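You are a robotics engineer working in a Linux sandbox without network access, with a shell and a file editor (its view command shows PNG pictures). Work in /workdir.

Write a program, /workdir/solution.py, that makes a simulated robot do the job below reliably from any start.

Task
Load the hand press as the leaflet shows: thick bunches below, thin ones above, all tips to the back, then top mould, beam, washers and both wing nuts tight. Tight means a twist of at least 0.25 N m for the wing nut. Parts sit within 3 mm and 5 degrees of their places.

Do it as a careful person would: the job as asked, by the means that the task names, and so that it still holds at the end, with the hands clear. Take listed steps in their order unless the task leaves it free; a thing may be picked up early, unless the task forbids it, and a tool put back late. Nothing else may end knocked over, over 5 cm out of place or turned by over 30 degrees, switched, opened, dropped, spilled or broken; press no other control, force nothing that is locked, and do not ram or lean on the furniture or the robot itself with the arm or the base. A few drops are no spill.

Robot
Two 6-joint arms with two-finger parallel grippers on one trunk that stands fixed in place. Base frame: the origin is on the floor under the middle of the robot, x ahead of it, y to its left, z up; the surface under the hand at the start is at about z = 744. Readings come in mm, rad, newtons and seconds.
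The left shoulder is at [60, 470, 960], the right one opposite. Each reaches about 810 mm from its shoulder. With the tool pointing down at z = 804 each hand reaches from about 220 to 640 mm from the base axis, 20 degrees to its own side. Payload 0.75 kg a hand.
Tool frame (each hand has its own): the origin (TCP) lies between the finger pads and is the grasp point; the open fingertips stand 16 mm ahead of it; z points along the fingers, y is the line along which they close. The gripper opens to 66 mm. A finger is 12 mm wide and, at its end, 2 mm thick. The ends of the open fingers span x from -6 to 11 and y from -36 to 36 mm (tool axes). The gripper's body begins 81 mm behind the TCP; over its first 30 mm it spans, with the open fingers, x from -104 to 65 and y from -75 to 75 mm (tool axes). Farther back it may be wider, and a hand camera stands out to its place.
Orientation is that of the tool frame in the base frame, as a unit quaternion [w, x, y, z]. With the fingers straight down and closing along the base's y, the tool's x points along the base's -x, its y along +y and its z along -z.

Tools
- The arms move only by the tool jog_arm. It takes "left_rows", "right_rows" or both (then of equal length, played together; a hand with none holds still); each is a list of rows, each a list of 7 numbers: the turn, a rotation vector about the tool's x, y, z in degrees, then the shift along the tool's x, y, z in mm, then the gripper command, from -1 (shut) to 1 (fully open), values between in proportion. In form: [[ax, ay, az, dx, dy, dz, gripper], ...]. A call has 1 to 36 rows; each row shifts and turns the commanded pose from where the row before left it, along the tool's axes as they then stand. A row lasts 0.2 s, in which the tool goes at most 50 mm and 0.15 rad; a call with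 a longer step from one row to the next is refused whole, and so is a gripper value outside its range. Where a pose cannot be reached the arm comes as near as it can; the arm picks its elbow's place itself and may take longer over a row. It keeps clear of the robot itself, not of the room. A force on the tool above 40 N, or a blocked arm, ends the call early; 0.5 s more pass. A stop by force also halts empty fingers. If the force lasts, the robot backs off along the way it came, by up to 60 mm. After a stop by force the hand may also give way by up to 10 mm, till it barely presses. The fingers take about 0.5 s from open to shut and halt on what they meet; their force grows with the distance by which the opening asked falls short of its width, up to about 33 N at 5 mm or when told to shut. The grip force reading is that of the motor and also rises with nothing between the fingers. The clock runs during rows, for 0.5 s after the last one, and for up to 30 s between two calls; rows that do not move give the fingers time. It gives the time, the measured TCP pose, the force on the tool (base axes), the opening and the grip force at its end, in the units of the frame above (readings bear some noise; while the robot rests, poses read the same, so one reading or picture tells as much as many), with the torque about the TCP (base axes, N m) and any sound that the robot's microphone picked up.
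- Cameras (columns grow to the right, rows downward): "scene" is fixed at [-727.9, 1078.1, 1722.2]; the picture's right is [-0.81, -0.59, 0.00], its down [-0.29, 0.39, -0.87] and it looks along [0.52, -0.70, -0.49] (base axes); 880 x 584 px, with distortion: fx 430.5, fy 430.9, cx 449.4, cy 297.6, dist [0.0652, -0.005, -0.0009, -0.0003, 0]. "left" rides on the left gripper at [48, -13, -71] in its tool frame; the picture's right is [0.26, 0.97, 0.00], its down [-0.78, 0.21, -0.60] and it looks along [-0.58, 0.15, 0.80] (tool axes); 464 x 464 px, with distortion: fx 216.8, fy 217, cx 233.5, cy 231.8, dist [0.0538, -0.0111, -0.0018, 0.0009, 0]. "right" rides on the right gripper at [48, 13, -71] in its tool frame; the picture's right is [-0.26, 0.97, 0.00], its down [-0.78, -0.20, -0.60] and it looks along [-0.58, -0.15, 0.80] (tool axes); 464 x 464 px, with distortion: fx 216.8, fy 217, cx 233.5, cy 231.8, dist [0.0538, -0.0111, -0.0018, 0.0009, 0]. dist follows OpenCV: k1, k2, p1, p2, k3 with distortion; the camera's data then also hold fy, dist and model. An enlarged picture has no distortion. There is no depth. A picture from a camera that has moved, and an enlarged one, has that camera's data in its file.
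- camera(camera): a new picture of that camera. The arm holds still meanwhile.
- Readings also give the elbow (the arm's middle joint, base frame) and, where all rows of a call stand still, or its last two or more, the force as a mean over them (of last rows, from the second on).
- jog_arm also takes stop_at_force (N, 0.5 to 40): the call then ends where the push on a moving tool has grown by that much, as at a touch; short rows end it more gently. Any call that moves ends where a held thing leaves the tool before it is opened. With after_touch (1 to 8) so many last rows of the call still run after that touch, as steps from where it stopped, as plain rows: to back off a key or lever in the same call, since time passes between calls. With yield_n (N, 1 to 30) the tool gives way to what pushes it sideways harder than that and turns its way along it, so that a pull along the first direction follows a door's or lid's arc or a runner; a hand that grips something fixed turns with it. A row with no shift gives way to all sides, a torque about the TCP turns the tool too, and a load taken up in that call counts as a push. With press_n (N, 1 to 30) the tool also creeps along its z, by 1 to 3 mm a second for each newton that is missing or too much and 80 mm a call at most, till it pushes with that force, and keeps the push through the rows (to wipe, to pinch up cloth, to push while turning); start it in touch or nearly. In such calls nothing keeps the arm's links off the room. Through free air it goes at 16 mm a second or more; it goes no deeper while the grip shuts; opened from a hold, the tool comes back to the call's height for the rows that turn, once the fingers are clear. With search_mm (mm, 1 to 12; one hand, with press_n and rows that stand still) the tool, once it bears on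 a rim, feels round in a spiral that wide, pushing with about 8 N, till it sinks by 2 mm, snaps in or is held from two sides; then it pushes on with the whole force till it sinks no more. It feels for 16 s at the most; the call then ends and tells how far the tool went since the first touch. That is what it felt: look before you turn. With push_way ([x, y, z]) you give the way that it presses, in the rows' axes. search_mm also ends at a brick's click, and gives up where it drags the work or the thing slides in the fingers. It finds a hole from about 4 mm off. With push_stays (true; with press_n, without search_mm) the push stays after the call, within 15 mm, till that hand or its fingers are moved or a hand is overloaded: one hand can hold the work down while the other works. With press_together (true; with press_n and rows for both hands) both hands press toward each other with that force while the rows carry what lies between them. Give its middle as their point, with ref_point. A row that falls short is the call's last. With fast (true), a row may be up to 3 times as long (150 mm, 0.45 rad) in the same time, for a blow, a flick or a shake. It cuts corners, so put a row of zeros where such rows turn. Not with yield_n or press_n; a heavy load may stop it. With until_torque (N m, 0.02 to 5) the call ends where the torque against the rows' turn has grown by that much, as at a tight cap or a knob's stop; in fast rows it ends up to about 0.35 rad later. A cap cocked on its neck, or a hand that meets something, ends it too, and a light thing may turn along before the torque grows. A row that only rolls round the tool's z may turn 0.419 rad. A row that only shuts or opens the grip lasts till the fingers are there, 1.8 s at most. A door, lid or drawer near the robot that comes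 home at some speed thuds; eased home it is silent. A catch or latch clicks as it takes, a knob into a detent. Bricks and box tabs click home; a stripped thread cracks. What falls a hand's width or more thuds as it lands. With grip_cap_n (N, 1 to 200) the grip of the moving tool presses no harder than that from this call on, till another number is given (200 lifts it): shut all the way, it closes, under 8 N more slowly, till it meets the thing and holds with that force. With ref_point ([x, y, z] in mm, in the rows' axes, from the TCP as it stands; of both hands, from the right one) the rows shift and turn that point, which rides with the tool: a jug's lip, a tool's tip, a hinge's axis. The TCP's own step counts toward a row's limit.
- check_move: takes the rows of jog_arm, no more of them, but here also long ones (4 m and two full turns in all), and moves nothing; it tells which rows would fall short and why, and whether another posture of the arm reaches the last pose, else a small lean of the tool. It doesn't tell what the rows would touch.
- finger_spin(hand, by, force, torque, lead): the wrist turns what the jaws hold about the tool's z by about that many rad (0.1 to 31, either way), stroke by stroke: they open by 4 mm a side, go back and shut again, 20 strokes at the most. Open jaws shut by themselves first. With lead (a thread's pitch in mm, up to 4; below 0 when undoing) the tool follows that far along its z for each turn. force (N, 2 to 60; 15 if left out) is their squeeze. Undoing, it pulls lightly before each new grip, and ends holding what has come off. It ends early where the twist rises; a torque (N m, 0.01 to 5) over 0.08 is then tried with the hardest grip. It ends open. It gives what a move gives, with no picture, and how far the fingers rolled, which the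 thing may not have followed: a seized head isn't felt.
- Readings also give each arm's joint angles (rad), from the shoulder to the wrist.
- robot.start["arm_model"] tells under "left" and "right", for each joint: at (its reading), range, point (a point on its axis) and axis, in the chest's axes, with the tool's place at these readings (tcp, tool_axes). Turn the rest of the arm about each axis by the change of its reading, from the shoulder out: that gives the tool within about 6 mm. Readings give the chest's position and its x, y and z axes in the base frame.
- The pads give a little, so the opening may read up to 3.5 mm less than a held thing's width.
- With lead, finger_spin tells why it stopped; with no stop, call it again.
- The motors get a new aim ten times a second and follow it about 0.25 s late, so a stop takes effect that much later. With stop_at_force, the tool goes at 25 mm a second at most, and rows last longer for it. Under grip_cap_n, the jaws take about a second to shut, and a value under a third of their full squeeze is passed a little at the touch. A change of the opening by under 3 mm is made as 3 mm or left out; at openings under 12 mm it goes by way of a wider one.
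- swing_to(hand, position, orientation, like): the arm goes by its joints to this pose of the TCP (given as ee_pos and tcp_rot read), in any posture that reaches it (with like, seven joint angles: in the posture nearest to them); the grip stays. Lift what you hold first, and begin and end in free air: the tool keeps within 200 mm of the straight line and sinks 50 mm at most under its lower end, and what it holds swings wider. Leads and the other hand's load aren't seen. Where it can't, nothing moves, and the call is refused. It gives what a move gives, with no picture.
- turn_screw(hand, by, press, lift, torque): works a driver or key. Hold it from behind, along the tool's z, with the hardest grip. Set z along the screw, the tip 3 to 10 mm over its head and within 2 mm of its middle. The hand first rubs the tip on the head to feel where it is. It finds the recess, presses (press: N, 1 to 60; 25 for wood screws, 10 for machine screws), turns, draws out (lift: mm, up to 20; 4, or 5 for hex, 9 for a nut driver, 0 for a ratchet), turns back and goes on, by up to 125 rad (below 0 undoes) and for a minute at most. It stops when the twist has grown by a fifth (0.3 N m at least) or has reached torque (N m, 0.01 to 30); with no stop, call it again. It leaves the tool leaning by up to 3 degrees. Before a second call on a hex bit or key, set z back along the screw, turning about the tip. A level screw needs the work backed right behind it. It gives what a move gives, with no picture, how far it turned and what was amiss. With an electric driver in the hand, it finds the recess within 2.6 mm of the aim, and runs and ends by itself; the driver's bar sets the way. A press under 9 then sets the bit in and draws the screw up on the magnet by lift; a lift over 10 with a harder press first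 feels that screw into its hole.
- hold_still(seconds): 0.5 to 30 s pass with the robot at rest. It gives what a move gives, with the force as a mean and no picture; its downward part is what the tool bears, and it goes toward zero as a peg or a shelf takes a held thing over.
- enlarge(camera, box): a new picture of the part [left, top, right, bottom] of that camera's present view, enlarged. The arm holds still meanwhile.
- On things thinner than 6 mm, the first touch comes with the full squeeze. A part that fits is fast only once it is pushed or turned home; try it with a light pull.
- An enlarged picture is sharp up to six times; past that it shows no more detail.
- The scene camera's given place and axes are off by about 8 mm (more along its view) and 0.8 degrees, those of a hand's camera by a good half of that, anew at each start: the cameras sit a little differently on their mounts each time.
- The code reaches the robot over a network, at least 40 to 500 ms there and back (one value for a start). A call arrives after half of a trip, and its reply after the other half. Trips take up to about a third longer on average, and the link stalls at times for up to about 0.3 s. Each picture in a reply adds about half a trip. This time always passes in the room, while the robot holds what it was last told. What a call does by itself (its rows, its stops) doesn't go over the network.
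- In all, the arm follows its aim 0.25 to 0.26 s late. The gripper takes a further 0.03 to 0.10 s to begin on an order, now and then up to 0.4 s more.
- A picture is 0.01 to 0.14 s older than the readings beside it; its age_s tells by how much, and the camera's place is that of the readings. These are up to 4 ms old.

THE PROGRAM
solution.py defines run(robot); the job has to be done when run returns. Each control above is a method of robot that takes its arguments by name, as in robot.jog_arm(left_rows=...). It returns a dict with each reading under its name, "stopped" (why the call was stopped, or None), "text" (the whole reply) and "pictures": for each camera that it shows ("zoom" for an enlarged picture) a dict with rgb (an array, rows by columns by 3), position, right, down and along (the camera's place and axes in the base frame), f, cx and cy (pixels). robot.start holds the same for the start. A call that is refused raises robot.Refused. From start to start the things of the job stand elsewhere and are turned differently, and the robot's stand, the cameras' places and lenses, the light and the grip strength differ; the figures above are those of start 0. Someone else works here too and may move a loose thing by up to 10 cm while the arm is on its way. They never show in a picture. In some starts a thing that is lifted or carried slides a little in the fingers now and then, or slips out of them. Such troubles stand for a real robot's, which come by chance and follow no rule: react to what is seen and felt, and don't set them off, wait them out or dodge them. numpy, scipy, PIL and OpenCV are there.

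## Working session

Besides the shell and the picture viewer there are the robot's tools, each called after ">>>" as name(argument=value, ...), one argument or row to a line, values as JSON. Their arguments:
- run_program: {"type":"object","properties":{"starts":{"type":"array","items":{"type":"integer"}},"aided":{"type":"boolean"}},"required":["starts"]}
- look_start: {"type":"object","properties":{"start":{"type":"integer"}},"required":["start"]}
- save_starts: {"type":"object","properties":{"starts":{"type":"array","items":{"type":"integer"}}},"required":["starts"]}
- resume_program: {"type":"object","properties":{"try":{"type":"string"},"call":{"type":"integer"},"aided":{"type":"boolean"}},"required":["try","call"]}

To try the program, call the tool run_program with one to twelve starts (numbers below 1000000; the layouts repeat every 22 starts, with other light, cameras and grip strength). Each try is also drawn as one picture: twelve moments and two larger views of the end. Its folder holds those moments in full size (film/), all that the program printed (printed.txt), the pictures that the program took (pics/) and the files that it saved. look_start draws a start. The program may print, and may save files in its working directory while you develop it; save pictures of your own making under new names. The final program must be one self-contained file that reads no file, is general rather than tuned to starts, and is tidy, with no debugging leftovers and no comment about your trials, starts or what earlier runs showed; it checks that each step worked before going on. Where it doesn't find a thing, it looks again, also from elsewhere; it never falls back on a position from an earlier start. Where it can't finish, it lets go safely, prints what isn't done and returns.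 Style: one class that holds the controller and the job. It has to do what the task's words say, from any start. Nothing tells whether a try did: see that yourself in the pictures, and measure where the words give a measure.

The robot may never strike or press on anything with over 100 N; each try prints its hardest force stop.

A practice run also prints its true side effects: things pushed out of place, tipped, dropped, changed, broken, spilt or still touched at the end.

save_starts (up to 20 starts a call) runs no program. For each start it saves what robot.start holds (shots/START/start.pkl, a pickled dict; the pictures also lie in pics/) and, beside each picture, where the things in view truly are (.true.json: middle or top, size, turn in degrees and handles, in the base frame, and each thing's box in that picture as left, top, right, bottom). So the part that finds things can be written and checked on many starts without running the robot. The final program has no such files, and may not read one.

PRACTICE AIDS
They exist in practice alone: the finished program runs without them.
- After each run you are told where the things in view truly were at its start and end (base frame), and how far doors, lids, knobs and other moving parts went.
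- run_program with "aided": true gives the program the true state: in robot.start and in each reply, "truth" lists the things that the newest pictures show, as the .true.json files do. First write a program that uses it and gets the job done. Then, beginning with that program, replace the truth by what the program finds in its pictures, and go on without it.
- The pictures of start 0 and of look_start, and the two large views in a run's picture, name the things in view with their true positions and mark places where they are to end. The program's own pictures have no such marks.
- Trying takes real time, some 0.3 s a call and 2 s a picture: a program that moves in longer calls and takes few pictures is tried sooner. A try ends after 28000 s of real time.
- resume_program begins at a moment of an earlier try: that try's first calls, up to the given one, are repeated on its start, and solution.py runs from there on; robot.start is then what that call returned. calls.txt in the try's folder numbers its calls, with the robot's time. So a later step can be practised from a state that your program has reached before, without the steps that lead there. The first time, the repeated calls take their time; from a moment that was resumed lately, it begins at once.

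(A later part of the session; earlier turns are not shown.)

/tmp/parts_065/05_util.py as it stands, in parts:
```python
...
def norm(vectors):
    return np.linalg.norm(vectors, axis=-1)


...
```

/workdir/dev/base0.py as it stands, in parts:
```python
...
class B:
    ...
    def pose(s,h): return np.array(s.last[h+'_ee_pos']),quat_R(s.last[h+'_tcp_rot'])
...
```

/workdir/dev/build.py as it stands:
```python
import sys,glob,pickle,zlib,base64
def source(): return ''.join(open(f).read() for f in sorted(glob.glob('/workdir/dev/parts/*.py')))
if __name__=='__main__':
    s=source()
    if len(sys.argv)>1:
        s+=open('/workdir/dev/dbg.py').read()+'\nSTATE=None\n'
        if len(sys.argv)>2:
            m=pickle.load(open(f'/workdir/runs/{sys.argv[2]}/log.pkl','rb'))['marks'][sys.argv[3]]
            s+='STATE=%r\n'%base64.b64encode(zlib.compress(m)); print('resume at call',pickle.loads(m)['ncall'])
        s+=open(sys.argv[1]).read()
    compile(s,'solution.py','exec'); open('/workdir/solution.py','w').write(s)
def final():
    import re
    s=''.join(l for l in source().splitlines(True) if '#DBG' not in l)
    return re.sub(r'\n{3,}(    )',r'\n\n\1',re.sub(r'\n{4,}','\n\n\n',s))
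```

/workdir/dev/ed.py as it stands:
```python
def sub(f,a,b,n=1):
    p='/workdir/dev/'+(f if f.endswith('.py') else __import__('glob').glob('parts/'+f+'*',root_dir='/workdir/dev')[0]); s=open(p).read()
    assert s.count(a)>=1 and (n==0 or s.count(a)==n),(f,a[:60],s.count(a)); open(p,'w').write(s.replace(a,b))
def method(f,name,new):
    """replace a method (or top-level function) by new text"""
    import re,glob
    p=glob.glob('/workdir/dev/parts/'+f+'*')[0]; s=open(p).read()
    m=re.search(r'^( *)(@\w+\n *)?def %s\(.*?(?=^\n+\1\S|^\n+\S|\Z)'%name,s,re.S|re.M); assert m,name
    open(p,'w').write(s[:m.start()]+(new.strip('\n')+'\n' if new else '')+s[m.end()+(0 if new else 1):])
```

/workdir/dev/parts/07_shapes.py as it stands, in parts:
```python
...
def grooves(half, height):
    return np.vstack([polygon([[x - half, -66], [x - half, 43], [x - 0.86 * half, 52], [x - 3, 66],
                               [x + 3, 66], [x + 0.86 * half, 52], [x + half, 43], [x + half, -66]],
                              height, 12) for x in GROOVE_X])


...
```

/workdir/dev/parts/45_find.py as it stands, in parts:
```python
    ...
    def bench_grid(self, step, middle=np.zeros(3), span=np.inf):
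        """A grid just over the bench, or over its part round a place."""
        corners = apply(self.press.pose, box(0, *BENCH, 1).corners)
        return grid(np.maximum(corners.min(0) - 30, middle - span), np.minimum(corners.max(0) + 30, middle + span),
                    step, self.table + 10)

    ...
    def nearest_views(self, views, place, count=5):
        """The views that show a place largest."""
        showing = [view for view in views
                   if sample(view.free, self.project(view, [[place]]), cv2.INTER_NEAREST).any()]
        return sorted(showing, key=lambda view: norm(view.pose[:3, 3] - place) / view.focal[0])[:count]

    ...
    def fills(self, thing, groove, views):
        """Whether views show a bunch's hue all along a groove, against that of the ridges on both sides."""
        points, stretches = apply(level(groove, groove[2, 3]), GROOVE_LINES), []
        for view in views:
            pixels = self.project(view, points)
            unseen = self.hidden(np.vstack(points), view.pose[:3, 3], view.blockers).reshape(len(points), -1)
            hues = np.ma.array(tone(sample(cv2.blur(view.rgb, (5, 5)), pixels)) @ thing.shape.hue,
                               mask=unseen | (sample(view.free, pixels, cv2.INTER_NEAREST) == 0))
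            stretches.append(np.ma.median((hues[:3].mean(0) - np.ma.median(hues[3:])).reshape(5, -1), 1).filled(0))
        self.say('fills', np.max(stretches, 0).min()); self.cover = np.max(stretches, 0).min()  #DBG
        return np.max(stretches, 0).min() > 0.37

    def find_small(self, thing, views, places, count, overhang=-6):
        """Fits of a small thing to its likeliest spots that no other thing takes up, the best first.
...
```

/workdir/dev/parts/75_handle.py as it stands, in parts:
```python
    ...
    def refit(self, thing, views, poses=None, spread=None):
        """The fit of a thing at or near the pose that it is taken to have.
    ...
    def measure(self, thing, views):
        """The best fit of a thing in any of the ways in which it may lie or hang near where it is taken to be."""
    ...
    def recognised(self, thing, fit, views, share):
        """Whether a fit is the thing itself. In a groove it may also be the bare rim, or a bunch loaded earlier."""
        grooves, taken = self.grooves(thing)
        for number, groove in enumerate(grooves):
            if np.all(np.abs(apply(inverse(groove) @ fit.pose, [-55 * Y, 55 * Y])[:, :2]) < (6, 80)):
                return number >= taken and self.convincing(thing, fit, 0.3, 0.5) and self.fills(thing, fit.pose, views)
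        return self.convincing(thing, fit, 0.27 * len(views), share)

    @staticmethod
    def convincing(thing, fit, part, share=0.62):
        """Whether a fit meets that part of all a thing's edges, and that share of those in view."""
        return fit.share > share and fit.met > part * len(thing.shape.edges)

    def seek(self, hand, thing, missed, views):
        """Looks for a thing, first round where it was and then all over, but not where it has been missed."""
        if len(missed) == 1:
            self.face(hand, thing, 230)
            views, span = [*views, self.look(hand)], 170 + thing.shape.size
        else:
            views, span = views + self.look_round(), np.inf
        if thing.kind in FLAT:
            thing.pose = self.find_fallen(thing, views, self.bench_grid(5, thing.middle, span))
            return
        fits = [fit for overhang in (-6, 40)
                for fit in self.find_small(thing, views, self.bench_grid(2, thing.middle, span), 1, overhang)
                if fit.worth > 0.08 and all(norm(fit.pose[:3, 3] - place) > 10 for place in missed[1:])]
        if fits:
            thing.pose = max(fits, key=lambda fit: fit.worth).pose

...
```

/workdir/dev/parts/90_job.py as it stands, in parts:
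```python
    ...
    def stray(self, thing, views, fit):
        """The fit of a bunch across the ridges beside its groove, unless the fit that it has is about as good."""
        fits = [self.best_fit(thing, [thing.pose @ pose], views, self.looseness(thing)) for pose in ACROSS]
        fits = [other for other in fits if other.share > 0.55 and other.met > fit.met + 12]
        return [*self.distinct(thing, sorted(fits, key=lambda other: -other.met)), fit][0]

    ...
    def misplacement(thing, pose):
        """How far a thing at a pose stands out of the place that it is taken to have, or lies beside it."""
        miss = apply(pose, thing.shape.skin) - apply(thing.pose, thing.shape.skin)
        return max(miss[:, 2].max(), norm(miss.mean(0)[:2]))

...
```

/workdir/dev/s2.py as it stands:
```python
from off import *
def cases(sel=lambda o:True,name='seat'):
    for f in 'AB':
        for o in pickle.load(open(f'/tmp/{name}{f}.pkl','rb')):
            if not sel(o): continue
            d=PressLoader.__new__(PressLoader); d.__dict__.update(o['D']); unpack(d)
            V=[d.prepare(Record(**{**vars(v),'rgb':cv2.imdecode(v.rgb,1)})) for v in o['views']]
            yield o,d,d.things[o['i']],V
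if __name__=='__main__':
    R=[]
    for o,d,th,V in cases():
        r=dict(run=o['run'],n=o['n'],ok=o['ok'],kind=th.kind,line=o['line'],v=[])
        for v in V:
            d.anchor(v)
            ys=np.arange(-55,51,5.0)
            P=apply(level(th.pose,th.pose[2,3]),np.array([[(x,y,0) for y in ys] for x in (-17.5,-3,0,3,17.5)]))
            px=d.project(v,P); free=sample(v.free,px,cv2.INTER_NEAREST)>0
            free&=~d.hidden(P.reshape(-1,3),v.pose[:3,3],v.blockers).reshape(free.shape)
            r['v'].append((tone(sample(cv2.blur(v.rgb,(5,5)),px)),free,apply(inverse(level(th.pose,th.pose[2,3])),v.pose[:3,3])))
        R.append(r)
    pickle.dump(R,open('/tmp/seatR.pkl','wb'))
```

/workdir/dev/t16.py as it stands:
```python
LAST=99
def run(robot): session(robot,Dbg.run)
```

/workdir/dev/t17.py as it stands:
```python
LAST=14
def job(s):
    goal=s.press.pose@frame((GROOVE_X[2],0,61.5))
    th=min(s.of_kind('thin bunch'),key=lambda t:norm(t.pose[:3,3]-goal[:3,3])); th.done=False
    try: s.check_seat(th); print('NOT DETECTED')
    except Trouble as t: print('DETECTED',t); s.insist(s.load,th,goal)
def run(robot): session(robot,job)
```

```bash
cd /workdir/dev; cat > e5.py <<'EOF'
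from ed import *
sub('45','GROOVE_LINES), []','GROOVE_LINES), [np.zeros(5)]')
sub('75','''        fits = [fit for overhang in (-6, 40)
                for fit in self.find_small(thing, views, self.bench_grid(2, thing.middle, span), 1, overhang)
                if fit.worth > 0.08 and all(norm(fit.pose[:3, 3] - place) > 10 for place in missed[1:])]
''','''        grooves, taken = self.grooves(thing)
        fits = [Record(pose=groove, worth=0.15) for groove in grooves[taken:]
                if self.fills(thing, groove, self.nearest_views(views, groove[:3, 3], 3))]
        for overhang in (-6, 40):
            fits += self.find_small(thing, views, self.bench_grid(2, thing.middle, span), 1, overhang)
        fits = [fit for fit in fits
                if fit.worth > 0.08 and all(norm(fit.pose[:3, 3] - place) > 10 for place in missed[1:])]
''')
sub('t17.py','s.check_seat','s.check_groove')
EOF
python3 e5.py
cat > s14.py <<'EOF'
from s2 import *
from collections import Counter
C=Counter()
for o,d,th,V in cases(lambda o:o['run'].endswith('83') and o['run'][:3]!='061',name='insp'):
    th.pose=o['goal']; f=d.refit(th,V); g=d.stray(th,V,f)
    print(o['run'],o['n'],d.fills(th,th.pose,V),f.met,g.met,g.share,d.misplacement(th,g.pose),d.recognised(th,g,V,.58),d.recognised(th,f,V,.58), d.grooves(th)[1])
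for o,d,th,V in cases(lambda o:o['n']%4==0,name='insp'):
    f=d.measure(th,V); C[d.recognised(th,f,V,.58),d.convincing(th,f,.54,.58)]+=1
print(C)
EOF
./py s14.py; python3 build.py t17.py 061_start83 10
```

```text
062_start83 496 False 40 99 0.7674418604651163 13.393443357765253 True False 0
062_start83 502 False 45 94 0.7014925373134329 13.440410351019915 True False 0
062_start83 511 False 46 101 0.7214285714285714 13.20654818474997 True False 0
062_start83 520 False 44 99 0.7443609022556391 13.434331871368986 True False 0
064_start83 496 False 44 101 0.753731343283582 13.420961563868808 True False 0
064_start83 505 False 45 103 0.7357142857142858 13.187559201517258 True False 0
064_start83 514 False 44 97 0.7293233082706767 13.438056269388913 True False 0
Counter({(np.True_, np.True_): 23, (np.False_, np.False_): 2})
resume at call 488
```

>>> resume_program(
  try="061_start83",
  call=488,
)

```text
start 83: the program ran to its end; ended at 1315 s after 41 calls; force stops 0; side effects: none; picture: runs/066_start83/film.png
truly, at the start (base frame, mm): middle mould middle [366.0, 75.0, 752.0], turned -88.0 degrees; top mould middle [695.0, 492.0, 756.0], turned 81.0 degrees; press beam middle [534.0, 452.0, 749.0], turned -97.0 degrees; thick bunch middle [518.0, -169.0, 757.0], turned 0.0 degrees; thick bunch middle [518.0, -205.0, 757.0], turned 0.0 degrees; thick bunch middle [638.0, -101.0, 749.0], turned -101.0 degrees; thick bunch middle [312.0, -443.0, 749.0], turned -147.0 degrees; thick bunch middle [584.0, -482.0, 749.0], turned 49.0 degrees; thick bunch middle [518.0, -349.0, 757.0], turned 180.0 degrees; thin bunch middle [354.0, -165.0, 755.0], turned 177.0 degrees; thin bunch middle [352.0, -201.0, 755.0], turned -3.0 degrees;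 thin bunch middle [349.0, -237.0, 755.0], turned -3.0 degrees; thin bunch middle [233.0, -355.0, 747.0], turned -90.0 degrees; thin bunch middle [345.0, -309.0, 755.0], turned -3.0 degrees; thin bunch middle [343.0, -345.0, 755.0], turned -3.0 degrees; press washer middle [321.0, 357.0, 756.0], turned -94.0 degrees
truly, at the end (base frame, mm): middle mould middle [554.0, 53.0, 788.0], turned -93.0 degrees; top mould middle [695.0, 492.0, 756.0], turned 81.0 degrees; press beam middle [534.0, 452.0, 749.0], turned -97.0 degrees; thin bunch middle [556.0, 70.0, 802.0], turned -3.0 degrees; thin bunch middle [352.0, -201.0, 755.0], turned -3.0 degrees; thin bunch middle [349.0, -237.0, 755.0], turned -3.0 degrees; thin bunch middle [233.0, -355.0, 747.0], turned -90.0 degrees; thin bunch middle [556.0, 105.0, 800.0], turned -3.0 degrees; thin bunch middle [559.0, 140.0, 800.0], turned -3.0 degrees; press washer middle [321.0, 357.0, 756.0], turned -94.0 degrees; press washer middle [317.0, 302.0, 756.0], turned -94.0 degrees; wing nut middle [431.0, 478.0, 751.0], turned 6.0 degrees; wing nut middle [411.0, 562.0, 751.0], turned -114.0 degrees; hand press leaflet middle [807.0, 27.0, 871.0], turned -95.0 degrees; wing nut board middle [323.0, 397.0, 749.0], turned -94.0 degrees; thin bunch board middle [348.0, -254.0, 745.0], turned -93.0 degrees
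DETECTED the thin bunch is not in its groove
```

```bash
cd /workdir/dev; ./lg 066_start83 | cut -c1-170 | tail -30
```

```text
[490] SEAT thin bunch 0.76 40 2.75
[490] fills 0.0
[496] SEAT2 thin bunch 0.7 42 1.79
[496] fills 0.0
[500] inspect thin bunch 0.8 89 [-0.64 -0.2 -1.51] 45.56
[500] plan left 20.88 True [0 -8.95 9.18] [549.7 92.5 808.8 -78.4 90.2 -482.7]
[503] hover 0.69 44 [1.36 -0.5 1.54] [35.62 0.98]
[507] at grasp [-0.57 -0.6 -0.03 0 0 -0]
[508] shut 15.7 6.7
[514] hold 0.84 72 [-1.5 -1.1 -0.3 0.4 -0.7 13.3]
[519] at put 6 [0.4 0.9 7 -1.2 -52.3 1.4] [38.03 0.42]
[523] SEAT thin bunch 0.79 57 3.26
[529] SEAT2 thin bunch 1.02 92 2.85
[529] fills 1.01
```

View /workdir/runs/066_start83/film.png

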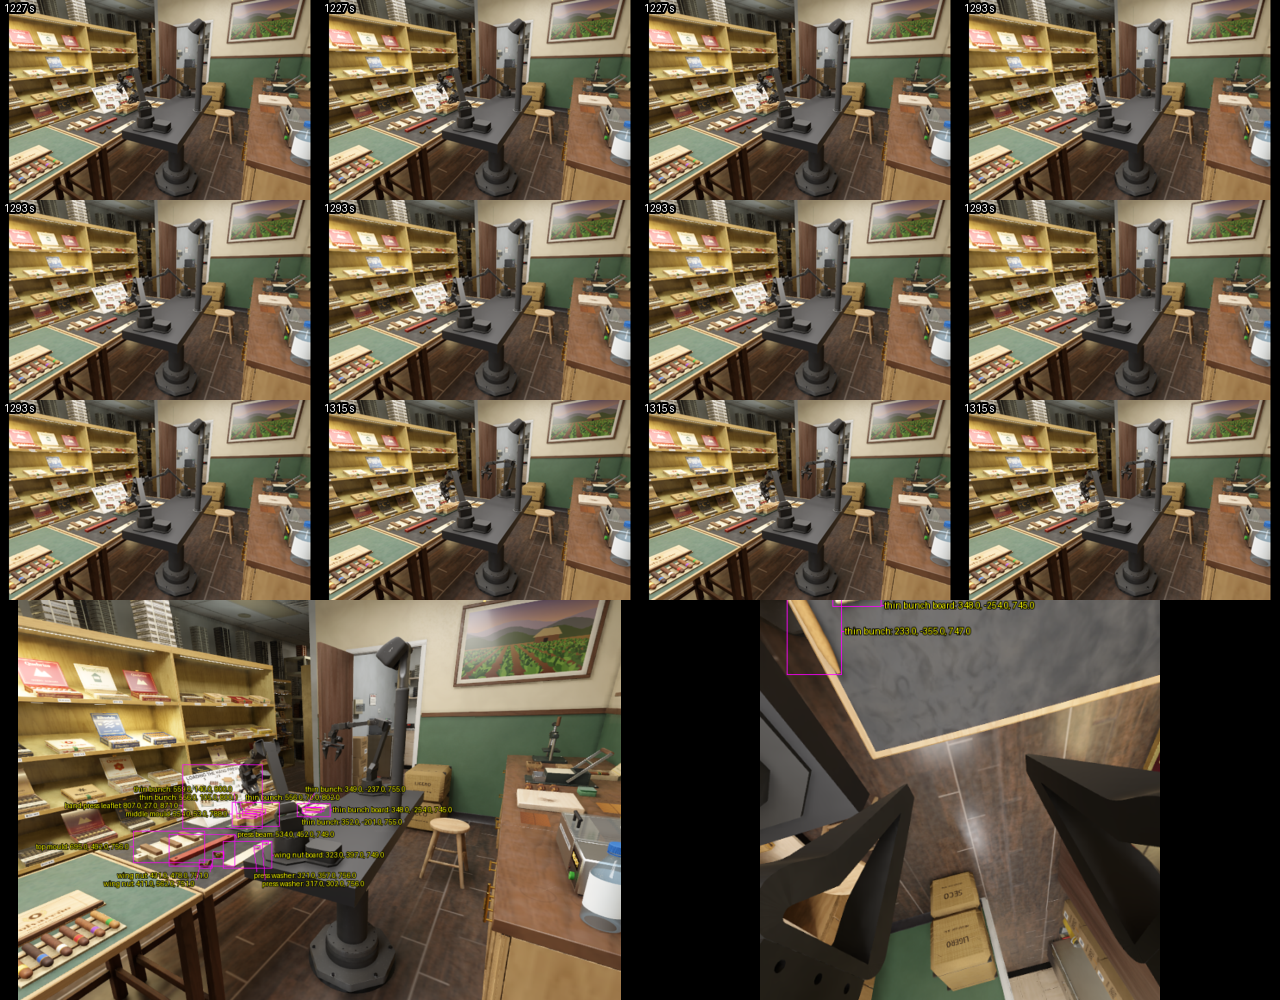

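```bash
cd /workdir/dev; cp -r parts /tmp/parts_067; python3 build.py t16.py; python3 -m py_compile ../solution.py
```

```text
(no output)
```

>>> run_program(
  starts=[116,117,118,119,120,121,122,123,124,125,126,127],
)

```text
start 116: the program ran to its end; ended at 2179 s after 1071 calls; force stops 1, the hardest at 40 N; side effects: none; picture: runs/067_start116/film.png
truly, at the start (base frame, mm): middle mould middle [368.0, 18.0, 761.0], turned 121.0 degrees; top mould middle [579.0, 500.0, 765.0], turned -98.0 degrees; press beam middle [411.0, 437.0, 758.0], turned 100.0 degrees; thick bunch middle [586.0, -178.0, 766.0], turned 9.0 degrees; thick bunch middle [686.0, -163.0, 758.0], turned -82.0 degrees; thick bunch middle [597.0, -249.0, 766.0], turned -171.0 degrees; thick bunch middle [602.0, -285.0, 766.0], turned 9.0 degrees; thick bunch middle [634.0, -446.0, 758.0], turned -147.0 degrees; thick bunch middle [613.0, -356.0, 766.0], turned -171.0 degrees; thin bunch middle [418.0, -202.0, 764.0], turned -175.0 degrees; thin bunch middle [421.0, -238.0, 764.0], turned 5.0 degrees; thin bunch middle [424.0, -274.0, 764.0], turned 5.0 degrees; thin bunch middle [472.0, -448.0, 756.0], turned 174.0 degrees; thin bunch middle [431.0, -346.0, 764.0], turned 5.0 degrees; thin bunch middle [434.0, -382.0, 764.0], turned 5.0 degrees; press washer middle [307.0, 304.0, 765.0], turned -93.0 degrees
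truly, at the end (base frame, mm): middle mould middle [573.0, 66.0, 797.0], turned -82.0 degrees; top mould middle [573.0, 67.0, 827.0], turned -82.0 degrees; press beam middle [574.0, 67.0, 854.0], turned 98.0 degrees; press washer middle [555.0, 197.0, 865.0], turned 110.0 degrees; press washer middle [591.0, -64.0, 865.0], turned 162.0 degrees; wing nut middle [556.0, 196.0, 882.0], turned -155.0 degrees; wing nut middle [584.0, 242.0, 758.0], turned 70.0 degrees; wing nut board middle [309.0, 344.0, 757.0], turned -94.0 degrees; thin bunch board middle [426.0, -293.0, 754.0], turned -85.0 degrees; hand press leaflet middle [813.0, 6.0, 880.0], turned -78.0 degrees; thick bunch board middle [599.0, -268.0, 755.0], turned -81.0 degrees
Stopped: 1.4242424242424243 is not a number from -1 to 1. Not done: loading 1 x wing nut, tightening the wing nuts.
The hands are not clear: 1.4242424242424243 is not a number from -1 to 1.

start 117: the program ran to its end; ended at 3829 s after 1593 calls; force stops 4, the hardest at 40 N; side effects: none; picture: runs/067_start117/film.png
truly, at the start (base frame, mm): middle mould middle [362.0, 119.0, 757.0], turned 95.0 degrees; top mould middle [669.0, 509.0, 761.0], turned -169.0 degrees; press beam middle [446.0, 495.0, 754.0], turned -75.0 degrees; thick bunch middle [534.0, -129.0, 762.0], turned 8.0 degrees; thick bunch middle [539.0, -165.0, 762.0], turned 8.0 degrees; thick bunch middle [544.0, -201.0, 762.0], turned -172.0 degrees; thick bunch middle [510.0, -411.0, 754.0], turned 158.0 degrees; thick bunch middle [553.0, -272.0, 762.0], turned 8.0 degrees; thick bunch middle [716.0, -244.0, 754.0], turned 20.0 degrees; thin bunch middle [367.0, -115.0, 760.0], turned -177.0 degrees; thin bunch middle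 [368.0, -151.0, 760.0], turned 3.0 degrees; thin bunch middle [370.0, -187.0, 760.0], turned 3.0 degrees; thin bunch middle [372.0, -223.0, 760.0], turned -177.0 degrees; thin bunch middle [341.0, -412.0, 752.0], turned 143.0 degrees; thin bunch middle [375.0, -295.0, 760.0], turned 3.0 degrees; press washer middle [280.0, 405.0, 761.0], turned -94.0 degrees
truly, at the end (base frame, mm): middle mould middle [544.0, 128.0, 793.0], turned -85.0 degrees; top mould middle [544.0, 127.0, 823.0], turned -86.0 degrees; press beam middle [545.0, 127.0, 850.0], turned -86.0 degrees; press washer middle [553.0, -3.0, 861.0], turned -60.0 degrees; press washer middle [535.0, 257.0, 861.0], turned 128.0 degrees; wing nut middle [535.0, 258.0, 874.0], turned 41.0 degrees; wing nut middle [553.0, -4.0, 874.0], turned 84.0 degrees; wing nut board middle [286.0, 444.0, 753.0], turned -93.0 degrees; thin bunch board middle [370.0, -205.0, 750.0], turned -87.0 degrees; thick bunch board middle [546.0, -222.0, 751.0], turned -83.0 degrees
The press is loaded and both wing nuts are tight.

start 118: the program ran to its end; ended at 3814 s after 1559 calls; force stops 5, the hardest at 40 N; side effects: none; picture: runs/067_start118/film.png
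truly, at the start (base frame, mm): middle mould middle [452.0, -10.0, 745.0], turned -98.0 degrees; top mould middle [739.0, 398.0, 749.0], turned 83.0 degrees; press beam middle [530.0, 347.0, 742.0], turned -102.0 degrees; thick bunch middle [666.0, -241.0, 745.0], turned 25.0 degrees; thick bunch middle [596.0, -321.0, 750.0], turned -5.0 degrees; thick bunch middle [394.0, -526.0, 742.0], turned -10.0 degrees; thick bunch middle [488.0, -258.0, 750.0], turned 96.0 degrees; thick bunch middle [586.0, -429.0, 750.0], turned -5.0 degrees; thick bunch middle [583.0, -465.0, 750.0], turned 175.0 degrees; thin bunch middle [309.0, -346.0, 740.0], turned -95.0 degrees; thin bunch middle [416.0, -305.0, 748.0], turned -5.0 degrees; thin bunch middle [413.0, -341.0, 748.0], turned -5.0 degrees; thin bunch middle [327.0, -119.0, 740.0], turned -100.0 degrees; thin bunch middle [407.0, -413.0, 748.0], turned -5.0 degrees; thin bunch middle [404.0, -449.0, 748.0], turned -5.0 degrees; press washer middle [429.0, 277.0, 749.0], turned -95.0 degrees
truly, at the end (base frame, mm): middle mould middle [630.0, -43.0, 781.0], turned -95.0 degrees; top mould middle [631.0, -42.0, 811.0], turned -95.0 degrees; press beam middle [631.0, -42.0, 838.0], turned -95.0 degrees; press washer middle [643.0, 88.0, 849.0], turned -127.0 degrees; wing nut middle [642.0, 88.0, 862.0], turned 124.0 degrees; wing nut middle [619.0, -173.0, 862.0], turned 21.0 degrees; thin bunch board middle [412.0, -359.0, 738.0], turned -95.0 degrees; wing nut board middle [432.0, 317.0, 742.0], turned -95.0 degrees; thick bunch board middle [591.0, -375.0, 739.0], turned -95.0 degrees
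The press is loaded and both wing nuts are tight.

start 119: the program ran to its end; ended at 2857 s after 1193 calls; force stops 0; side effects: none; picture: runs/067_start119/film.png
truly, at the start (base frame, mm): middle mould middle [291.0, 47.0, 749.0], turned -86.0 degrees; top mould middle [555.0, 501.0, 753.0], turned -76.0 degrees; press beam middle [350.0, 441.0, 746.0], turned -89.0 degrees; thick bunch middle [693.0, -247.0, 746.0], turned 96.0 degrees; thick bunch middle [472.0, -128.0, 746.0], turned 19.0 degrees; thick bunch middle [558.0, -461.0, 746.0], turned 17.0 degrees; thick bunch middle [492.0, -294.0, 754.0], turned 4.0 degrees; thick bunch middle [495.0, -330.0, 754.0], turned 4.0 degrees; thick bunch middle [497.0, -366.0, 754.0], turned -176.0 degrees; thin bunch middle [337.0, -147.0, 744.0], turned 4.0 degrees; thin bunch middle [329.0, -233.0, 752.0], turned 3.0 degrees; thin bunch middle [331.0, -269.0, 752.0], turned 3.0 degrees; thin bunch middle [333.0, -305.0, 752.0], turned -177.0 degrees; thin bunch middle [335.0, -340.0, 752.0], turned 3.0 degrees; thin bunch middle [313.0, -498.0, 744.0], turned 176.0 degrees; press washer middle [283.0, 336.0, 753.0], turned -84.0 degrees
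truly, at the end (base frame, mm): middle mould middle [480.0, 59.0, 785.0], turned -86.0 degrees; top mould middle [480.0, 59.0, 815.0], turned -86.0 degrees; press beam middle [480.0, 59.0, 842.0], turned 94.0 degrees; press washer middle [488.0, -72.0, 853.0], turned -32.0 degrees; press washer middle [472.0, 190.0, 853.0], turned 59.0 degrees; wing nut middle [472.0, 189.0, 866.0], turned 151.0 degrees; wing nut middle [488.0, -72.0, 866.0], turned 169.0 degrees; wing nut board middle [278.0, 375.0, 745.0], turned -84.0 degrees; thin bunch board middle [332.0, -288.0, 742.0], turned -87.0 degrees; thick bunch board middle [491.0, -276.0, 743.0], turned -86.0 degrees
The press is loaded and both wing nuts are tight.

start 120: the program ran to its end; ended at 3449 s after 1401 calls; force stops 9, the hardest at 40 N; side effects: none; picture: runs/067_start120/film.png
truly, at the start (base frame, mm): middle mould middle [408.0, 94.0, 745.0], turned -100.0 degrees; top mould middle [748.0, 442.0, 749.0], turned 2.0 degrees; press beam middle [486.0, 451.0, 742.0], turned -90.0 degrees; thick bunch middle [620.0, -144.0, 750.0], turned 1.0 degrees; thick bunch middle [460.0, -438.0, 742.0], turned -127.0 degrees; thick bunch middle [621.0, -216.0, 750.0], turned -179.0 degrees; thick bunch middle [608.0, -433.0, 742.0], turned -126.0 degrees; thick bunch middle [623.0, -288.0, 750.0], turned 1.0 degrees; thick bunch middle [624.0, -324.0, 750.0], turned -179.0 degrees; thin bunch middle [430.0, -159.0, 748.0], turned 179.0 degrees; thin bunch middle [429.0, -195.0, 748.0], turned -1.0 degrees; thin bunch middle [428.0, -231.0, 748.0], turned -1.0 degrees; thin bunch middle [427.0, -267.0, 748.0], turned 179.0 degrees; thin bunch middle [426.0, -303.0, 748.0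], turned -1.0 degrees; thin bunch middle [363.0, -444.0, 740.0], turned -69.0 degrees; press washer middle [373.0, 424.0, 749.0], turned -98.0 degrees
truly, at the end (base frame, mm): middle mould middle [600.0, 77.0, 781.0], turned -93.0 degrees; top mould middle [600.0, 78.0, 811.0], turned -93.0 degrees; press beam middle [601.0, 77.0, 838.0], turned -93.0 degrees; press washer middle [594.0, -54.0, 849.0], turned 107.0 degrees; press washer middle [608.0, 208.0, 849.0], turned -18.0 degrees; wing nut middle [594.0, -54.0, 862.0], turned 85.0 degrees; wing nut middle [608.0, 208.0, 862.0], turned -171.0 degrees; wing nut board middle [378.0, 464.0, 741.0], turned -98.0 degrees; thin bunch board middle [428.0, -247.0, 738.0], turned -92.0 degrees
The press is loaded and both wing nuts are tight.

start 121: the program ran to its end; ended at 3243 s after 1333 calls; force stops 1, the hardest at 40 N; side effects: none; picture: runs/067_start121/film.png
truly, at the start (base frame, mm): middle mould middle [343.0, 44.0, 762.0], turned -80.0 degrees; top mould middle [515.0, 431.0, 766.0], turned -90.0 degrees; press beam middle [368.0, 432.0, 759.0], turned -84.0 degrees; thick bunch middle [634.0, -111.0, 764.0], turned -129.0 degrees; thick bunch middle [668.0, -194.0, 767.0], turned 2.0 degrees; thick bunch middle [670.0, -230.0, 767.0], turned -178.0 degrees; thick bunch middle [557.0, -444.0, 759.0], turned -130.0 degrees; thick bunch middle [673.0, -302.0, 767.0], turned 2.0 degrees; thick bunch middle [748.0, -386.0, 764.0], turned 117.0 degrees; thin bunch middle [412.0, -144.0, 757.0], turned -177.0 degrees; thin bunch middle [387.0, -227.0, 765.0], turned 6.0 degrees; thin bunch middle [391.0, -263.0, 765.0], turned 6.0 degrees; thin bunch middle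 [394.0, -298.0, 765.0], turned -174.0 degrees; thin bunch middle [398.0, -334.0, 765.0], turned 6.0 degrees; thin bunch middle [285.0, -271.0, 757.0], turned 88.0 degrees; press washer middle [290.0, 377.0, 766.0], turned -89.0 degrees
truly, at the end (base frame, mm): middle mould middle [545.0, 73.0, 798.0], turned -84.0 degrees; top mould middle [545.0, 72.0, 828.0], turned -84.0 degrees; press beam middle [546.0, 73.0, 855.0], turned -84.0 degrees; press washer middle [531.0, 203.0, 866.0], turned 39.0 degrees; wing nut middle [531.0, 203.0, 879.0], turned 129.0 degrees; wing nut middle [559.0, -57.0, 879.0], turned -18.0 degrees; wing nut board middle [289.0, 417.0, 759.0], turned -89.0 degrees; thin bunch board middle [393.0, -280.0, 755.0], turned -84.0 degrees
The press is loaded and both wing nuts are tight.

start 122: the program ran to its end; ended at 3644 s after 1467 calls; force stops 35, the hardest at 40 N; side effects: none; picture: runs/067_start122/film.png
truly, at the start (base frame, mm): middle mould middle [452.0, 102.0, 756.0], turned -103.0 degrees; top mould middle [713.0, 441.0, 760.0], turned -108.0 degrees; press beam middle [569.0, 465.0, 753.0], turned -103.0 degrees; thick bunch middle [411.0, -113.0, 754.0], turned 170.0 degrees; thick bunch middle [598.0, -138.0, 754.0], turned -3.0 degrees; thick bunch middle [573.0, -324.0, 762.0], turned -8.0 degrees; thick bunch middle [500.0, -442.0, 754.0], turned 69.0 degrees; thick bunch middle [413.0, -437.0, 754.0], turned -112.0 degrees; thick bunch middle [565.0, -359.0, 762.0], turned 172.0 degrees; thin bunch middle [413.0, -154.0, 759.0], turned 172.0 degrees; thin bunch middle [408.0, -190.0, 759.0], turned -8.0 degrees; thin bunch middle [403.0, -226.0, 759.0], turned -8.0 degrees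; thin bunch middle [397.0, -261.0, 759.0], turned 172.0 degrees; thin bunch middle [392.0, -297.0, 759.0], turned -8.0 degrees; thin bunch middle [387.0, -332.0, 759.0], turned -8.0 degrees; press washer middle [454.0, 391.0, 761.0], turned -98.0 degrees
truly, at the end (base frame, mm): middle mould middle [637.0, 60.0, 792.0], turned -98.0 degrees; top mould middle [638.0, 59.0, 822.0], turned -98.0 degrees; press beam middle [637.0, 61.0, 849.0], turned 81.0 degrees; press washer middle [617.0, -70.0, 860.0], turned -85.0 degrees; press washer middle [657.0, 189.0, 861.0], turned -54.0 degrees; wing nut middle [657.0, 190.0, 874.0], turned -164.0 degrees; wing nut middle [618.0, -70.0, 874.0], turned 28.0 degrees; wing nut board middle [461.0, 430.0, 753.0], turned -98.0 degrees; thin bunch board middle [400.0, -244.0, 750.0], turned -99.0 degrees; thick bunch board middle [578.0, -270.0, 751.0], turned -98.0 degrees
The press is loaded and both wing nuts are tight.

start 123: the program ran to its end; ended at 2957 s after 1187 calls; force stops 6, the hardest at 40 N; side effects: none; picture: runs/067_start123/film.png
truly, at the start (base frame, mm): middle mould middle [340.0, 139.0, 746.0], turned -80.0 degrees; top mould middle [656.0, 517.0, 750.0], turned 179.0 degrees; press beam middle [396.0, 503.0, 743.0], turned -79.0 degrees; thick bunch middle [625.0, -141.0, 751.0], turned -5.0 degrees; thick bunch middle [622.0, -177.0, 751.0], turned -5.0 degrees; thick bunch middle [619.0, -213.0, 751.0], turned 175.0 degrees; thick bunch middle [620.0, -377.0, 748.0], turned 92.0 degrees; thick bunch middle [613.0, -284.0, 751.0], turned -5.0 degrees; thick bunch middle [463.0, -388.0, 743.0], turned -162.0 degrees; thin bunch middle [381.0, -101.0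, 749.0], turned 179.0 degrees; thin bunch middle [380.0, -137.0, 749.0], turned -1.0 degrees; thin bunch middle [380.0, -173.0, 749.0], turned -1.0 degrees; thin bunch middle [379.0, -209.0, 749.0], turned 179.0 degrees; thin bunch middle [378.0, -245.0, 749.0], turned -1.0 degrees; thin bunch middle [306.0, -342.0, 741.0], turned 157.0 degrees; press washer middle [302.0, 463.0, 750.0], turned -88.0 degrees
truly, at the end (base frame, mm): middle mould middle [542.0, 141.0, 782.0], turned -85.0 degrees; top mould middle [543.0, 141.0, 812.0], turned -84.0 degrees; press beam middle [544.0, 141.0, 839.0], turned 95.0 degrees; press washer middle [555.0, 12.0, 850.0], turned 123.0 degrees; press washer middle [532.0, 272.0, 850.0], turned 118.0 degrees; wing nut middle [531.0, 272.0, 863.0], turned -32.0 degrees; wing nut middle [556.0, 11.0, 863.0], turned 68.0 degrees; wing nut board middle [300.0, 503.0, 743.0], turned -88.0 degrees; thin bunch board middle [379.0, -192.0, 739.0], turned -91.0 degrees
The press is loaded and both wing nuts are tight.

start 124: the program ran to its end; ended at 3667 s after 1377 calls; force stops 0; side effects: none; picture: runs/067_start124/film.png
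truly, at the start (base frame, mm): middle mould middle [336.0, 225.0, 747.0], turned -99.0 degrees; top mould middle [597.0, 547.0, 751.0], turned 73.0 degrees; press beam middle [449.0, 566.0, 744.0], turned -93.0 degrees; thick bunch middle [547.0, -7.0, 754.0], turned 27.0 degrees; thick bunch middle [418.0, -336.0, 744.0], turned 88.0 degrees; thick bunch middle [505.0, -129.0, 752.0], turned 174.0 degrees; thick bunch middle [474.0, -310.0, 746.0], turned 73.0 degrees; thick bunch middle [320.0, 11.0, 744.0], turned 178.0 degrees; thick bunch middle [635.0, -313.0, 744.0], turned -87.0 degrees; thin bunch middle [301.0, -54.0, 750.0], turned 180.0 degrees; thin bunch middle [301.0, -90.0, 750.0], turned 0.0 degrees; thin bunch middle [301.0, -126.0, 750.0], turned 0.0 degrees; thin bunch middle [301.0, -162.0, 750.0], turned 180.0 degrees; thin bunch middle [301.0, -198.0, 750.0], turned 0.0 degrees; thin bunch middle [290.0, -250.0, 750.0], turned -158.0 degrees; press washer middle [355.0, 508.0, 751.0], turned -96.0 degrees
truly, at the end (base frame, mm): middle mould middle [550.0, 184.0, 783.0], turned -97.0 degrees; top mould middle [549.0, 185.0, 813.0], turned -96.0 degrees; press beam middle [550.0, 185.0, 840.0], turned 83.0 degrees; press washer middle [565.0, 315.0, 851.0], turned 78.0 degrees; wing nut middle [564.0, 315.0, 864.0], turned -160.0 degrees; wing nut middle [535.0, 54.0, 864.0], turned 11.0 degrees; wing nut board middle [358.0, 548.0, 744.0], turned -97.0 degrees
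The press is loaded and both wing nuts are tight.

start 125: the program ran to its end; ended at 3490 s after 1443 calls; force stops 0; side effects: wm thin3 on the floor; picture: runs/067_start125/film.png
truly, at the start (base frame, mm): middle mould middle [366.0, 146.0, 744.0], turned -89.0 degrees; top mould middle [505.0, 508.0, 747.0], turned -83.0 degrees; press beam middle [388.0, 496.0, 740.0], turned 96.0 degrees; thick bunch middle [652.0, -111.0, 749.0], turned 4.0 degrees; thick bunch middle [654.0, -147.0, 749.0], turned 4.0 degrees; thick bunch middle [570.0, -25.0, 741.0], turned 169.0 degrees; thick bunch middle [659.0, -219.0, 749.0], turned 4.0 degrees; thick bunch middle [725.0, -309.0, 748.0], turned 99.0 degrees; thick bunch middle [548.0, -387.0, 741.0], turned 32.0 degrees; thin bunch middle [404.0, -85.0, 747.0], turned -176.0 degrees; thin bunch middle [406.0, -121.0, 747.0], turned 4.0 degrees; thin bunch middle [408.0, -156.0, 747.0], turned 4.0 degrees; thin bunch middle [303.0, -157.0, 739.0], turned 99.0 degrees; thin bunch middle [413.0, -228.0, 747.0], turned 4.0 degrees; thin bunch middle [420.0, -360.0, 739.0], turned -76.0 degrees; press washer middle [320.0, 439.0, 748.0], turned -81.0 degrees
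truly, at the end (base frame, mm): middle mould middle [557.0, 161.0, 780.0], turned -85.0 degrees; top mould middle [505.0, 508.0, 747.0], turned -83.0 degrees; press beam middle [388.0, 496.0, 740.0], turned 96.0 degrees; thin bunch middle [555.0, 178.0, 792.0], turned 5.0 degrees; thin bunch middle [558.0, 144.0, 792.0], turned 5.0 degrees; thin bunch middle [552.0, 214.0, 792.0], turned 5.0 degrees; thin bunch middle [147.0, -156.0, -1.0], turned 69.0 degrees; thin bunch middle [550.0, 248.0, 792.0], turned 5.0 degrees; thin bunch middle [420.0, -360.0, 739.0], turned -76.0 degrees; press washer middle [320.0, 439.0, 748.0], turned -81.0 degrees; press washer middle [328.0, 384.0, 748.0], turned -81.0 degrees; wing nut middle [266.0, 647.0, 743.0], turned 84.0 degrees; wing nut middle [280.0, 532.0, 751.0], turned 88.0 degrees; wing nut board middle [313.0, 478.0, 740.0], turned -81.0 degrees; thin bunch board middle [410.0, -175.0, 737.0], turned -87.0 degrees
Stopped: the thin bunch is nowhere to be seen. Not done: loading 2 x thin bunch, loading 1 x top mould, loading 1 x beam, loading 2 x washer, loading 2 x wing nut, tightening the wing nuts.

start 126: the program ran to its end; ended at 2843 s after 1050 calls; force stops 3, the hardest at 50 N; side effects: none; picture: runs/067_start126/film.png
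truly, at the start (base frame, mm): middle mould middle [362.0, -25.0, 746.0], turned -87.0 degrees; top mould middle [550.0, 333.0, 750.0], turned 94.0 degrees; press beam middle [406.0, 369.0, 743.0], turned -95.0 degrees; thick bunch middle [513.0, -234.0, 752.0], turned 6.0 degrees; thick bunch middle [698.0, -248.0, 744.0], turned -91.0 degrees; thick bunch middle [521.0, -305.0, 752.0], turned -174.0 degrees; thick bunch middle [627.0, -488.0, 744.0], turned 20.0 degrees; thick bunch middle [528.0, -377.0, 752.0], turned 6.0 degrees; thick bunch middle [532.0, -413.0, 752.0], turned -174.0 degrees; thin bunch middle [353.0, -253.0, 749.0], turned -179.0 degrees; thin bunch middle [248.0, -240.0, 741.0], turned -88.0 degrees; thin bunch middle [353.0, -325.0, 749.0], turned 1.0 degrees; thin bunch middle [354.0, -361.0, 749.0], turned -179.0 degrees; thin bunch middle [393.0, -551.0, 741.0], turned 27.0 degrees; thin bunch middle [354.0, -433.0, 749.0], turned 1.0 degrees; press washer middle [288.0, 286.0, 751.0], turned -87.0 degrees
truly, at the end (base frame, mm): middle mould middle [534.0, -1.0, 782.0], turned -87.0 degrees; top mould middle [534.0, -2.0, 812.0], turned -87.0 degrees; press beam middle [534.0, 0.0, 839.0], turned -87.0 degrees; press washer middle [528.0, 129.0, 851.0], turned 15.0 degrees; press washer middle [541.0, -132.0, 851.0], turned -94.0 degrees; wing nut middle [527.0, 130.0, 864.0], turned 33.0 degrees; wing nut middle [541.0, -132.0, 864.0], turned 154.0 degrees; thin bunch board middle [354.0, -341.0, 740.0], turned -89.0 degrees; wing nut board middle [286.0, 326.0, 743.0], turned -87.0 degrees; thick bunch board middle [523.0, -323.0, 741.0], turned -84.0 degrees
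The press is loaded and both wing nuts are tight.

start 127: the program ran to its end; ended at 2975 s after 1163 calls; force stops 2, the hardest at 40 N; side effects: none; picture: runs/067_start127/film.png
truly, at the start (base frame, mm): middle mould middle [366.0, 75.0, 746.0], turned -88.0 degrees; top mould middle [695.0, 492.0, 749.0], turned 81.0 degrees; press beam middle [534.0, 452.0, 742.0], turned -97.0 degrees; thick bunch middle [518.0, -169.0, 751.0], turned 0.0 degrees; thick bunch middle [518.0, -205.0, 751.0], turned 0.0 degrees; thick bunch middle [638.0, -101.0, 743.0], turned -101.0 degrees; thick bunch middle [312.0, -443.0, 743.0], turned -147.0 degrees; thick bunch middle [584.0, -482.0, 743.0], turned 49.0 degrees; thick bunch middle [518.0, -349.0, 751.0], turned 180.0 degrees; thin bunch middle [354.0, -165.0, 749.0], turned 177.0 degrees; thin bunch middle [352.0, -201.0, 749.0], turned -3.0 degrees; thin bunch middle [349.0, -237.0, 749.0], turned -3.0 degrees; thin bunch middle [233.0, -355.0, 741.0], turned -90.0 degrees; thin bunch middle [345.0, -309.0, 749.0], turned -3.0 degrees; thin bunch middle [343.0, -345.0, 749.0], turned -3.0 degrees; press washer middle [321.0, 357.0, 750.0], turned -94.0 degrees
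truly, at the end (base frame, mm): middle mould middle [554.0, 52.0, 781.0], turned -93.0 degrees; top mould middle [554.0, 52.0, 811.0], turned -93.0 degrees; press beam middle [555.0, 54.0, 838.0], turned 87.0 degrees; press washer middle [562.0, 183.0, 850.0], turned 114.0 degrees; wing nut middle [563.0, 184.0, 863.0], turned 162.0 degrees; wing nut middle [547.0, -78.0, 863.0], turned -46.0 degrees; wing nut board middle [325.0, 396.0, 742.0], turned -93.0 degrees; thin bunch board middle [348.0, -256.0, 739.0], turned -93.0 degrees; thick bunch board middle [518.0, -260.0, 740.0], turned -90.0 degrees
The press is loaded and both wing nuts are tight.
```

```bash
cd /workdir/dev; ./lg 067_start116 | cut -c1-170 | tail -28; grep -n "wide" parts/70* parts/80* | cut -c1-190; grep -n "def set_grip" -A8 parts/10*
```

```text
[947] TROUBLE the wing nut is nowhere to be seen
[952] inspect wing nut 0.32 48 [-0.07 0.57 2.79] 14.79
[958] inspect wing nut 0.85 132 [0.77 1.69 0.07] 13.71
[958] TROUBLE no hand can bring the wing nut to its place
[962] inspect wing nut 0.88 140 [-0.12 -0.02 -0.24] 15.21
[962] TROUBLE no hand can bring the wing nut to its place
[966] inspect wing nut 0.78 105 [0.24 0.6 0.34] 33.38
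[966] TROUBLE no hand can bring the wing nut to its place
[970] inspect wing nut 0.66 101 [-1.01 0.24 1.59] 37.48
[970] TROUBLE no hand can bring the wing nut to its place
[974] inspect wing nut 0.63 99 [0.45 0.61 0.54] 27.14
[974] TROUBLE no hand can bring the wing nut to its place
[978] inspect wing nut 0.74 115 [-0.71 -0.3 -0.74] 0.37
[978] TROUBLE no hand can bring the wing nut to its place
[982] inspect wing nut 0.79 130 [0.63 -0.51 -0.65] 15.33
[982] plan left 159.07 False [-2.35 6.91 15.24] [572 246.6 758.3 69.8 945.1 -316.9]
[982] TROUBLE 1.4242424242424243 is not a number from -1 to 1
[982] TROUBLE 1.4242424242424243 is not a number from -1 to 1
[982] TROUBLE 1.4242424242424243 is not a number from -1 to 1
[982] TROUBLE 1.4242424242424243 is not a number from -1 to 1
[982] TROUBLE 1.4242424242424243 is not a number from -1 to 1
[982] TROUBLE 1.4242424242424243 is not a number from -1 to 1
[982] TROUBLE 1.4242424242424243 is not a number from -1 to 1
[982] TROUBLE 1.4242424242424243 is not a number from -1 to 1
[982] TROUBLE 1.4242424242424243 is not a number from -1 to 1
[982] TROUBLE 1.4242424242424243 is not a number from -1 to 1
[982] TROUBLE 1.4242424242424243 is not a number from -1 to 1
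[982] TROUBLE 1.4242424242424243 is not a number from -1 to 1
parts/70_grasp.py:54:        tool, wide = slanted(pose @ hold.pose, station.slant), hold.wide + 30 * abs(station.slant)
parts/70_grasp.py:59:                room = self.arm_room(hand, q, wide, obstacles)
parts/70_grasp.py:63:            room = min(room, *(self.arm_room(hand, k, wide, obstacles) for k in ((q + over) / 2, over)))
parts/70_grasp.py:65:        station.ways[grip, option] = Record(hand=hand, hold=hold, pose=pose, over=over, drop=drop, wide=wide,
parts/80_screw.py:15:        easy = self.easy_steps(hand, q, self.obstacles([arm.held]), way.wide)
268:    def set_grip(self, hand, opening, rows=3, **options):
269-        self.arms[hand].grip = opening
270-        still = [0.0] * 6 + [2 * opening / OPEN - 1]
271-        self.call("jog_arm", **{hand + "_rows": [still] * rows}, **options)
272-
```

```bash
cd /workdir/dev; ./lg 067_start125 | cut -c1-170 | grep -n "TROUBLE" | head -12; for s in 117 118 119 120 121 122 123 124 126 127; do echo == $s; ./lg 067_start$s 'TROUBLE|SEAT2' | cut -c1-70 | tr '\n' ';'; echo; done
```

```text
18:[86] TROUBLE the thick bunch is not in its groove
94:[302] TROUBLE the thick bunch is not in its groove
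145:[430] TROUBLE stopped in row 11 (left hand): the held thing left the tool
181:[518] TROUBLE stopped in row 5 (left hand): the held thing left the tool
228:[671] TROUBLE no hand can look at the thin bunch
239:[757] TROUBLE the thin bunch is nowhere to be seen
250:[844] TROUBLE the thin bunch is nowhere to be seen
261:[928] TROUBLE the thin bunch is nowhere to be seen
272:[1014] TROUBLE the thin bunch is nowhere to be seen
283:[1098] TROUBLE the thin bunch is nowhere to be seen
294:[1183] TROUBLE the thin bunch is nowhere to be seen
305:[1270] TROUBLE the thin bunch is nowhere to be seen
== 117
[379] TROUBLE the thin bunch has slipped;[570] SEAT2 thin bunch 0.93 87 1.37;[607] TROUBLE the top mould is not in its place;[853] TROUBLE the wing nut is not on its rod;[1033] TROUBLE the wing nut has turned in the fingers;[1370] TROUBLE the hand is held up;
== 118
[360] TROUBLE stopped in row 9 (right hand): the held thing left the t;[475] SEAT2 thin bunch 0.98 91 3.47;[583] TROUBLE the beam has turned in the fingers;[755] TROUBLE the wing nut has turned in the fingers;[959] TROUBLE the fingers missed the wing nut;[980] TROUBLE stopped in row 6 (right hand): the held thing left the t;[1025] TROUBLE the fingers missed the wing nut;
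== 119
[145] SEAT2 thick bunch 0.91 74 0.83;[182] TROUBLE the thick bunch has moved;[205] TROUBLE stopped in row 3 (right hand): the held thing left the t;[409] SEAT2 thin bunch 1.08 70 0.95;[471] SEAT2 thin bunch 0.94 80 2.95;[503] SEAT2 thin bunch 0.89 84 3.89;[503] TROUBLE the thin bunch is not in its groove;[567] SEAT2 thin bunch 1.05 76 1.2;[716] TROUBLE stopped in row 4 (left hand): the held thing left the to;[922] TROUBLE the hand is held up;
== 120
[274] TROUBLE the thick bunch has moved;[629] TROUBLE the top mould is not in its place;
== 121
[85] SEAT2 thick bunch 0.71 75 3.81;[85] TROUBLE the thick bunch is not in its groove;[164] SEAT2 thick bunch 0.82 80 4.17;[164] TROUBLE the thick bunch is not in its groove;[178] TROUBLE the fingers missed the thick bunch;[204] TROUBLE stopped in row 4 (left hand): the held thing left the to;
== 122
[329] TROUBLE the hand is held up;[591] SEAT2 thin bunch 0.59 43 2.72;
== 123
[480] SEAT2 thin bunch 0.95 87 3.02;[574] TROUBLE the top mould is not in its place;
== 124
[46] TROUBLE stopped in row 5 (left hand): the held thing left the too;[303] TROUBLE stopped in row 10 (left hand): the held thing left the t;[449] TROUBLE stopped in row 7 (right hand): the held thing left the t;[473] TROUBLE the fingers missed the thin bunch;[536] TROUBLE the fingers missed the thin bunch;[630] TROUBLE the thin bunch is nowhere to be seen;
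== 126
[297] SEAT2 thin bunch 0.88 85 3.46;[600] TROUBLE stopped in row 6 (left hand): the held thing left the to;
== 127
[286] SEAT2 thick bunch 0.79 71 6.98;[286] TROUBLE the thick bunch is not in its groove;[301] TROUBLE the fingers missed the thick bunch;[335] SEAT2 thick bunch 0.65 80 12.45;[335] TROUBLE the thick bunch is not in its groove;[866] TROUBLE the wing nut has slipped;[867] TROUBLE stopped in row 4 (left hand): the held thing left the to;
```

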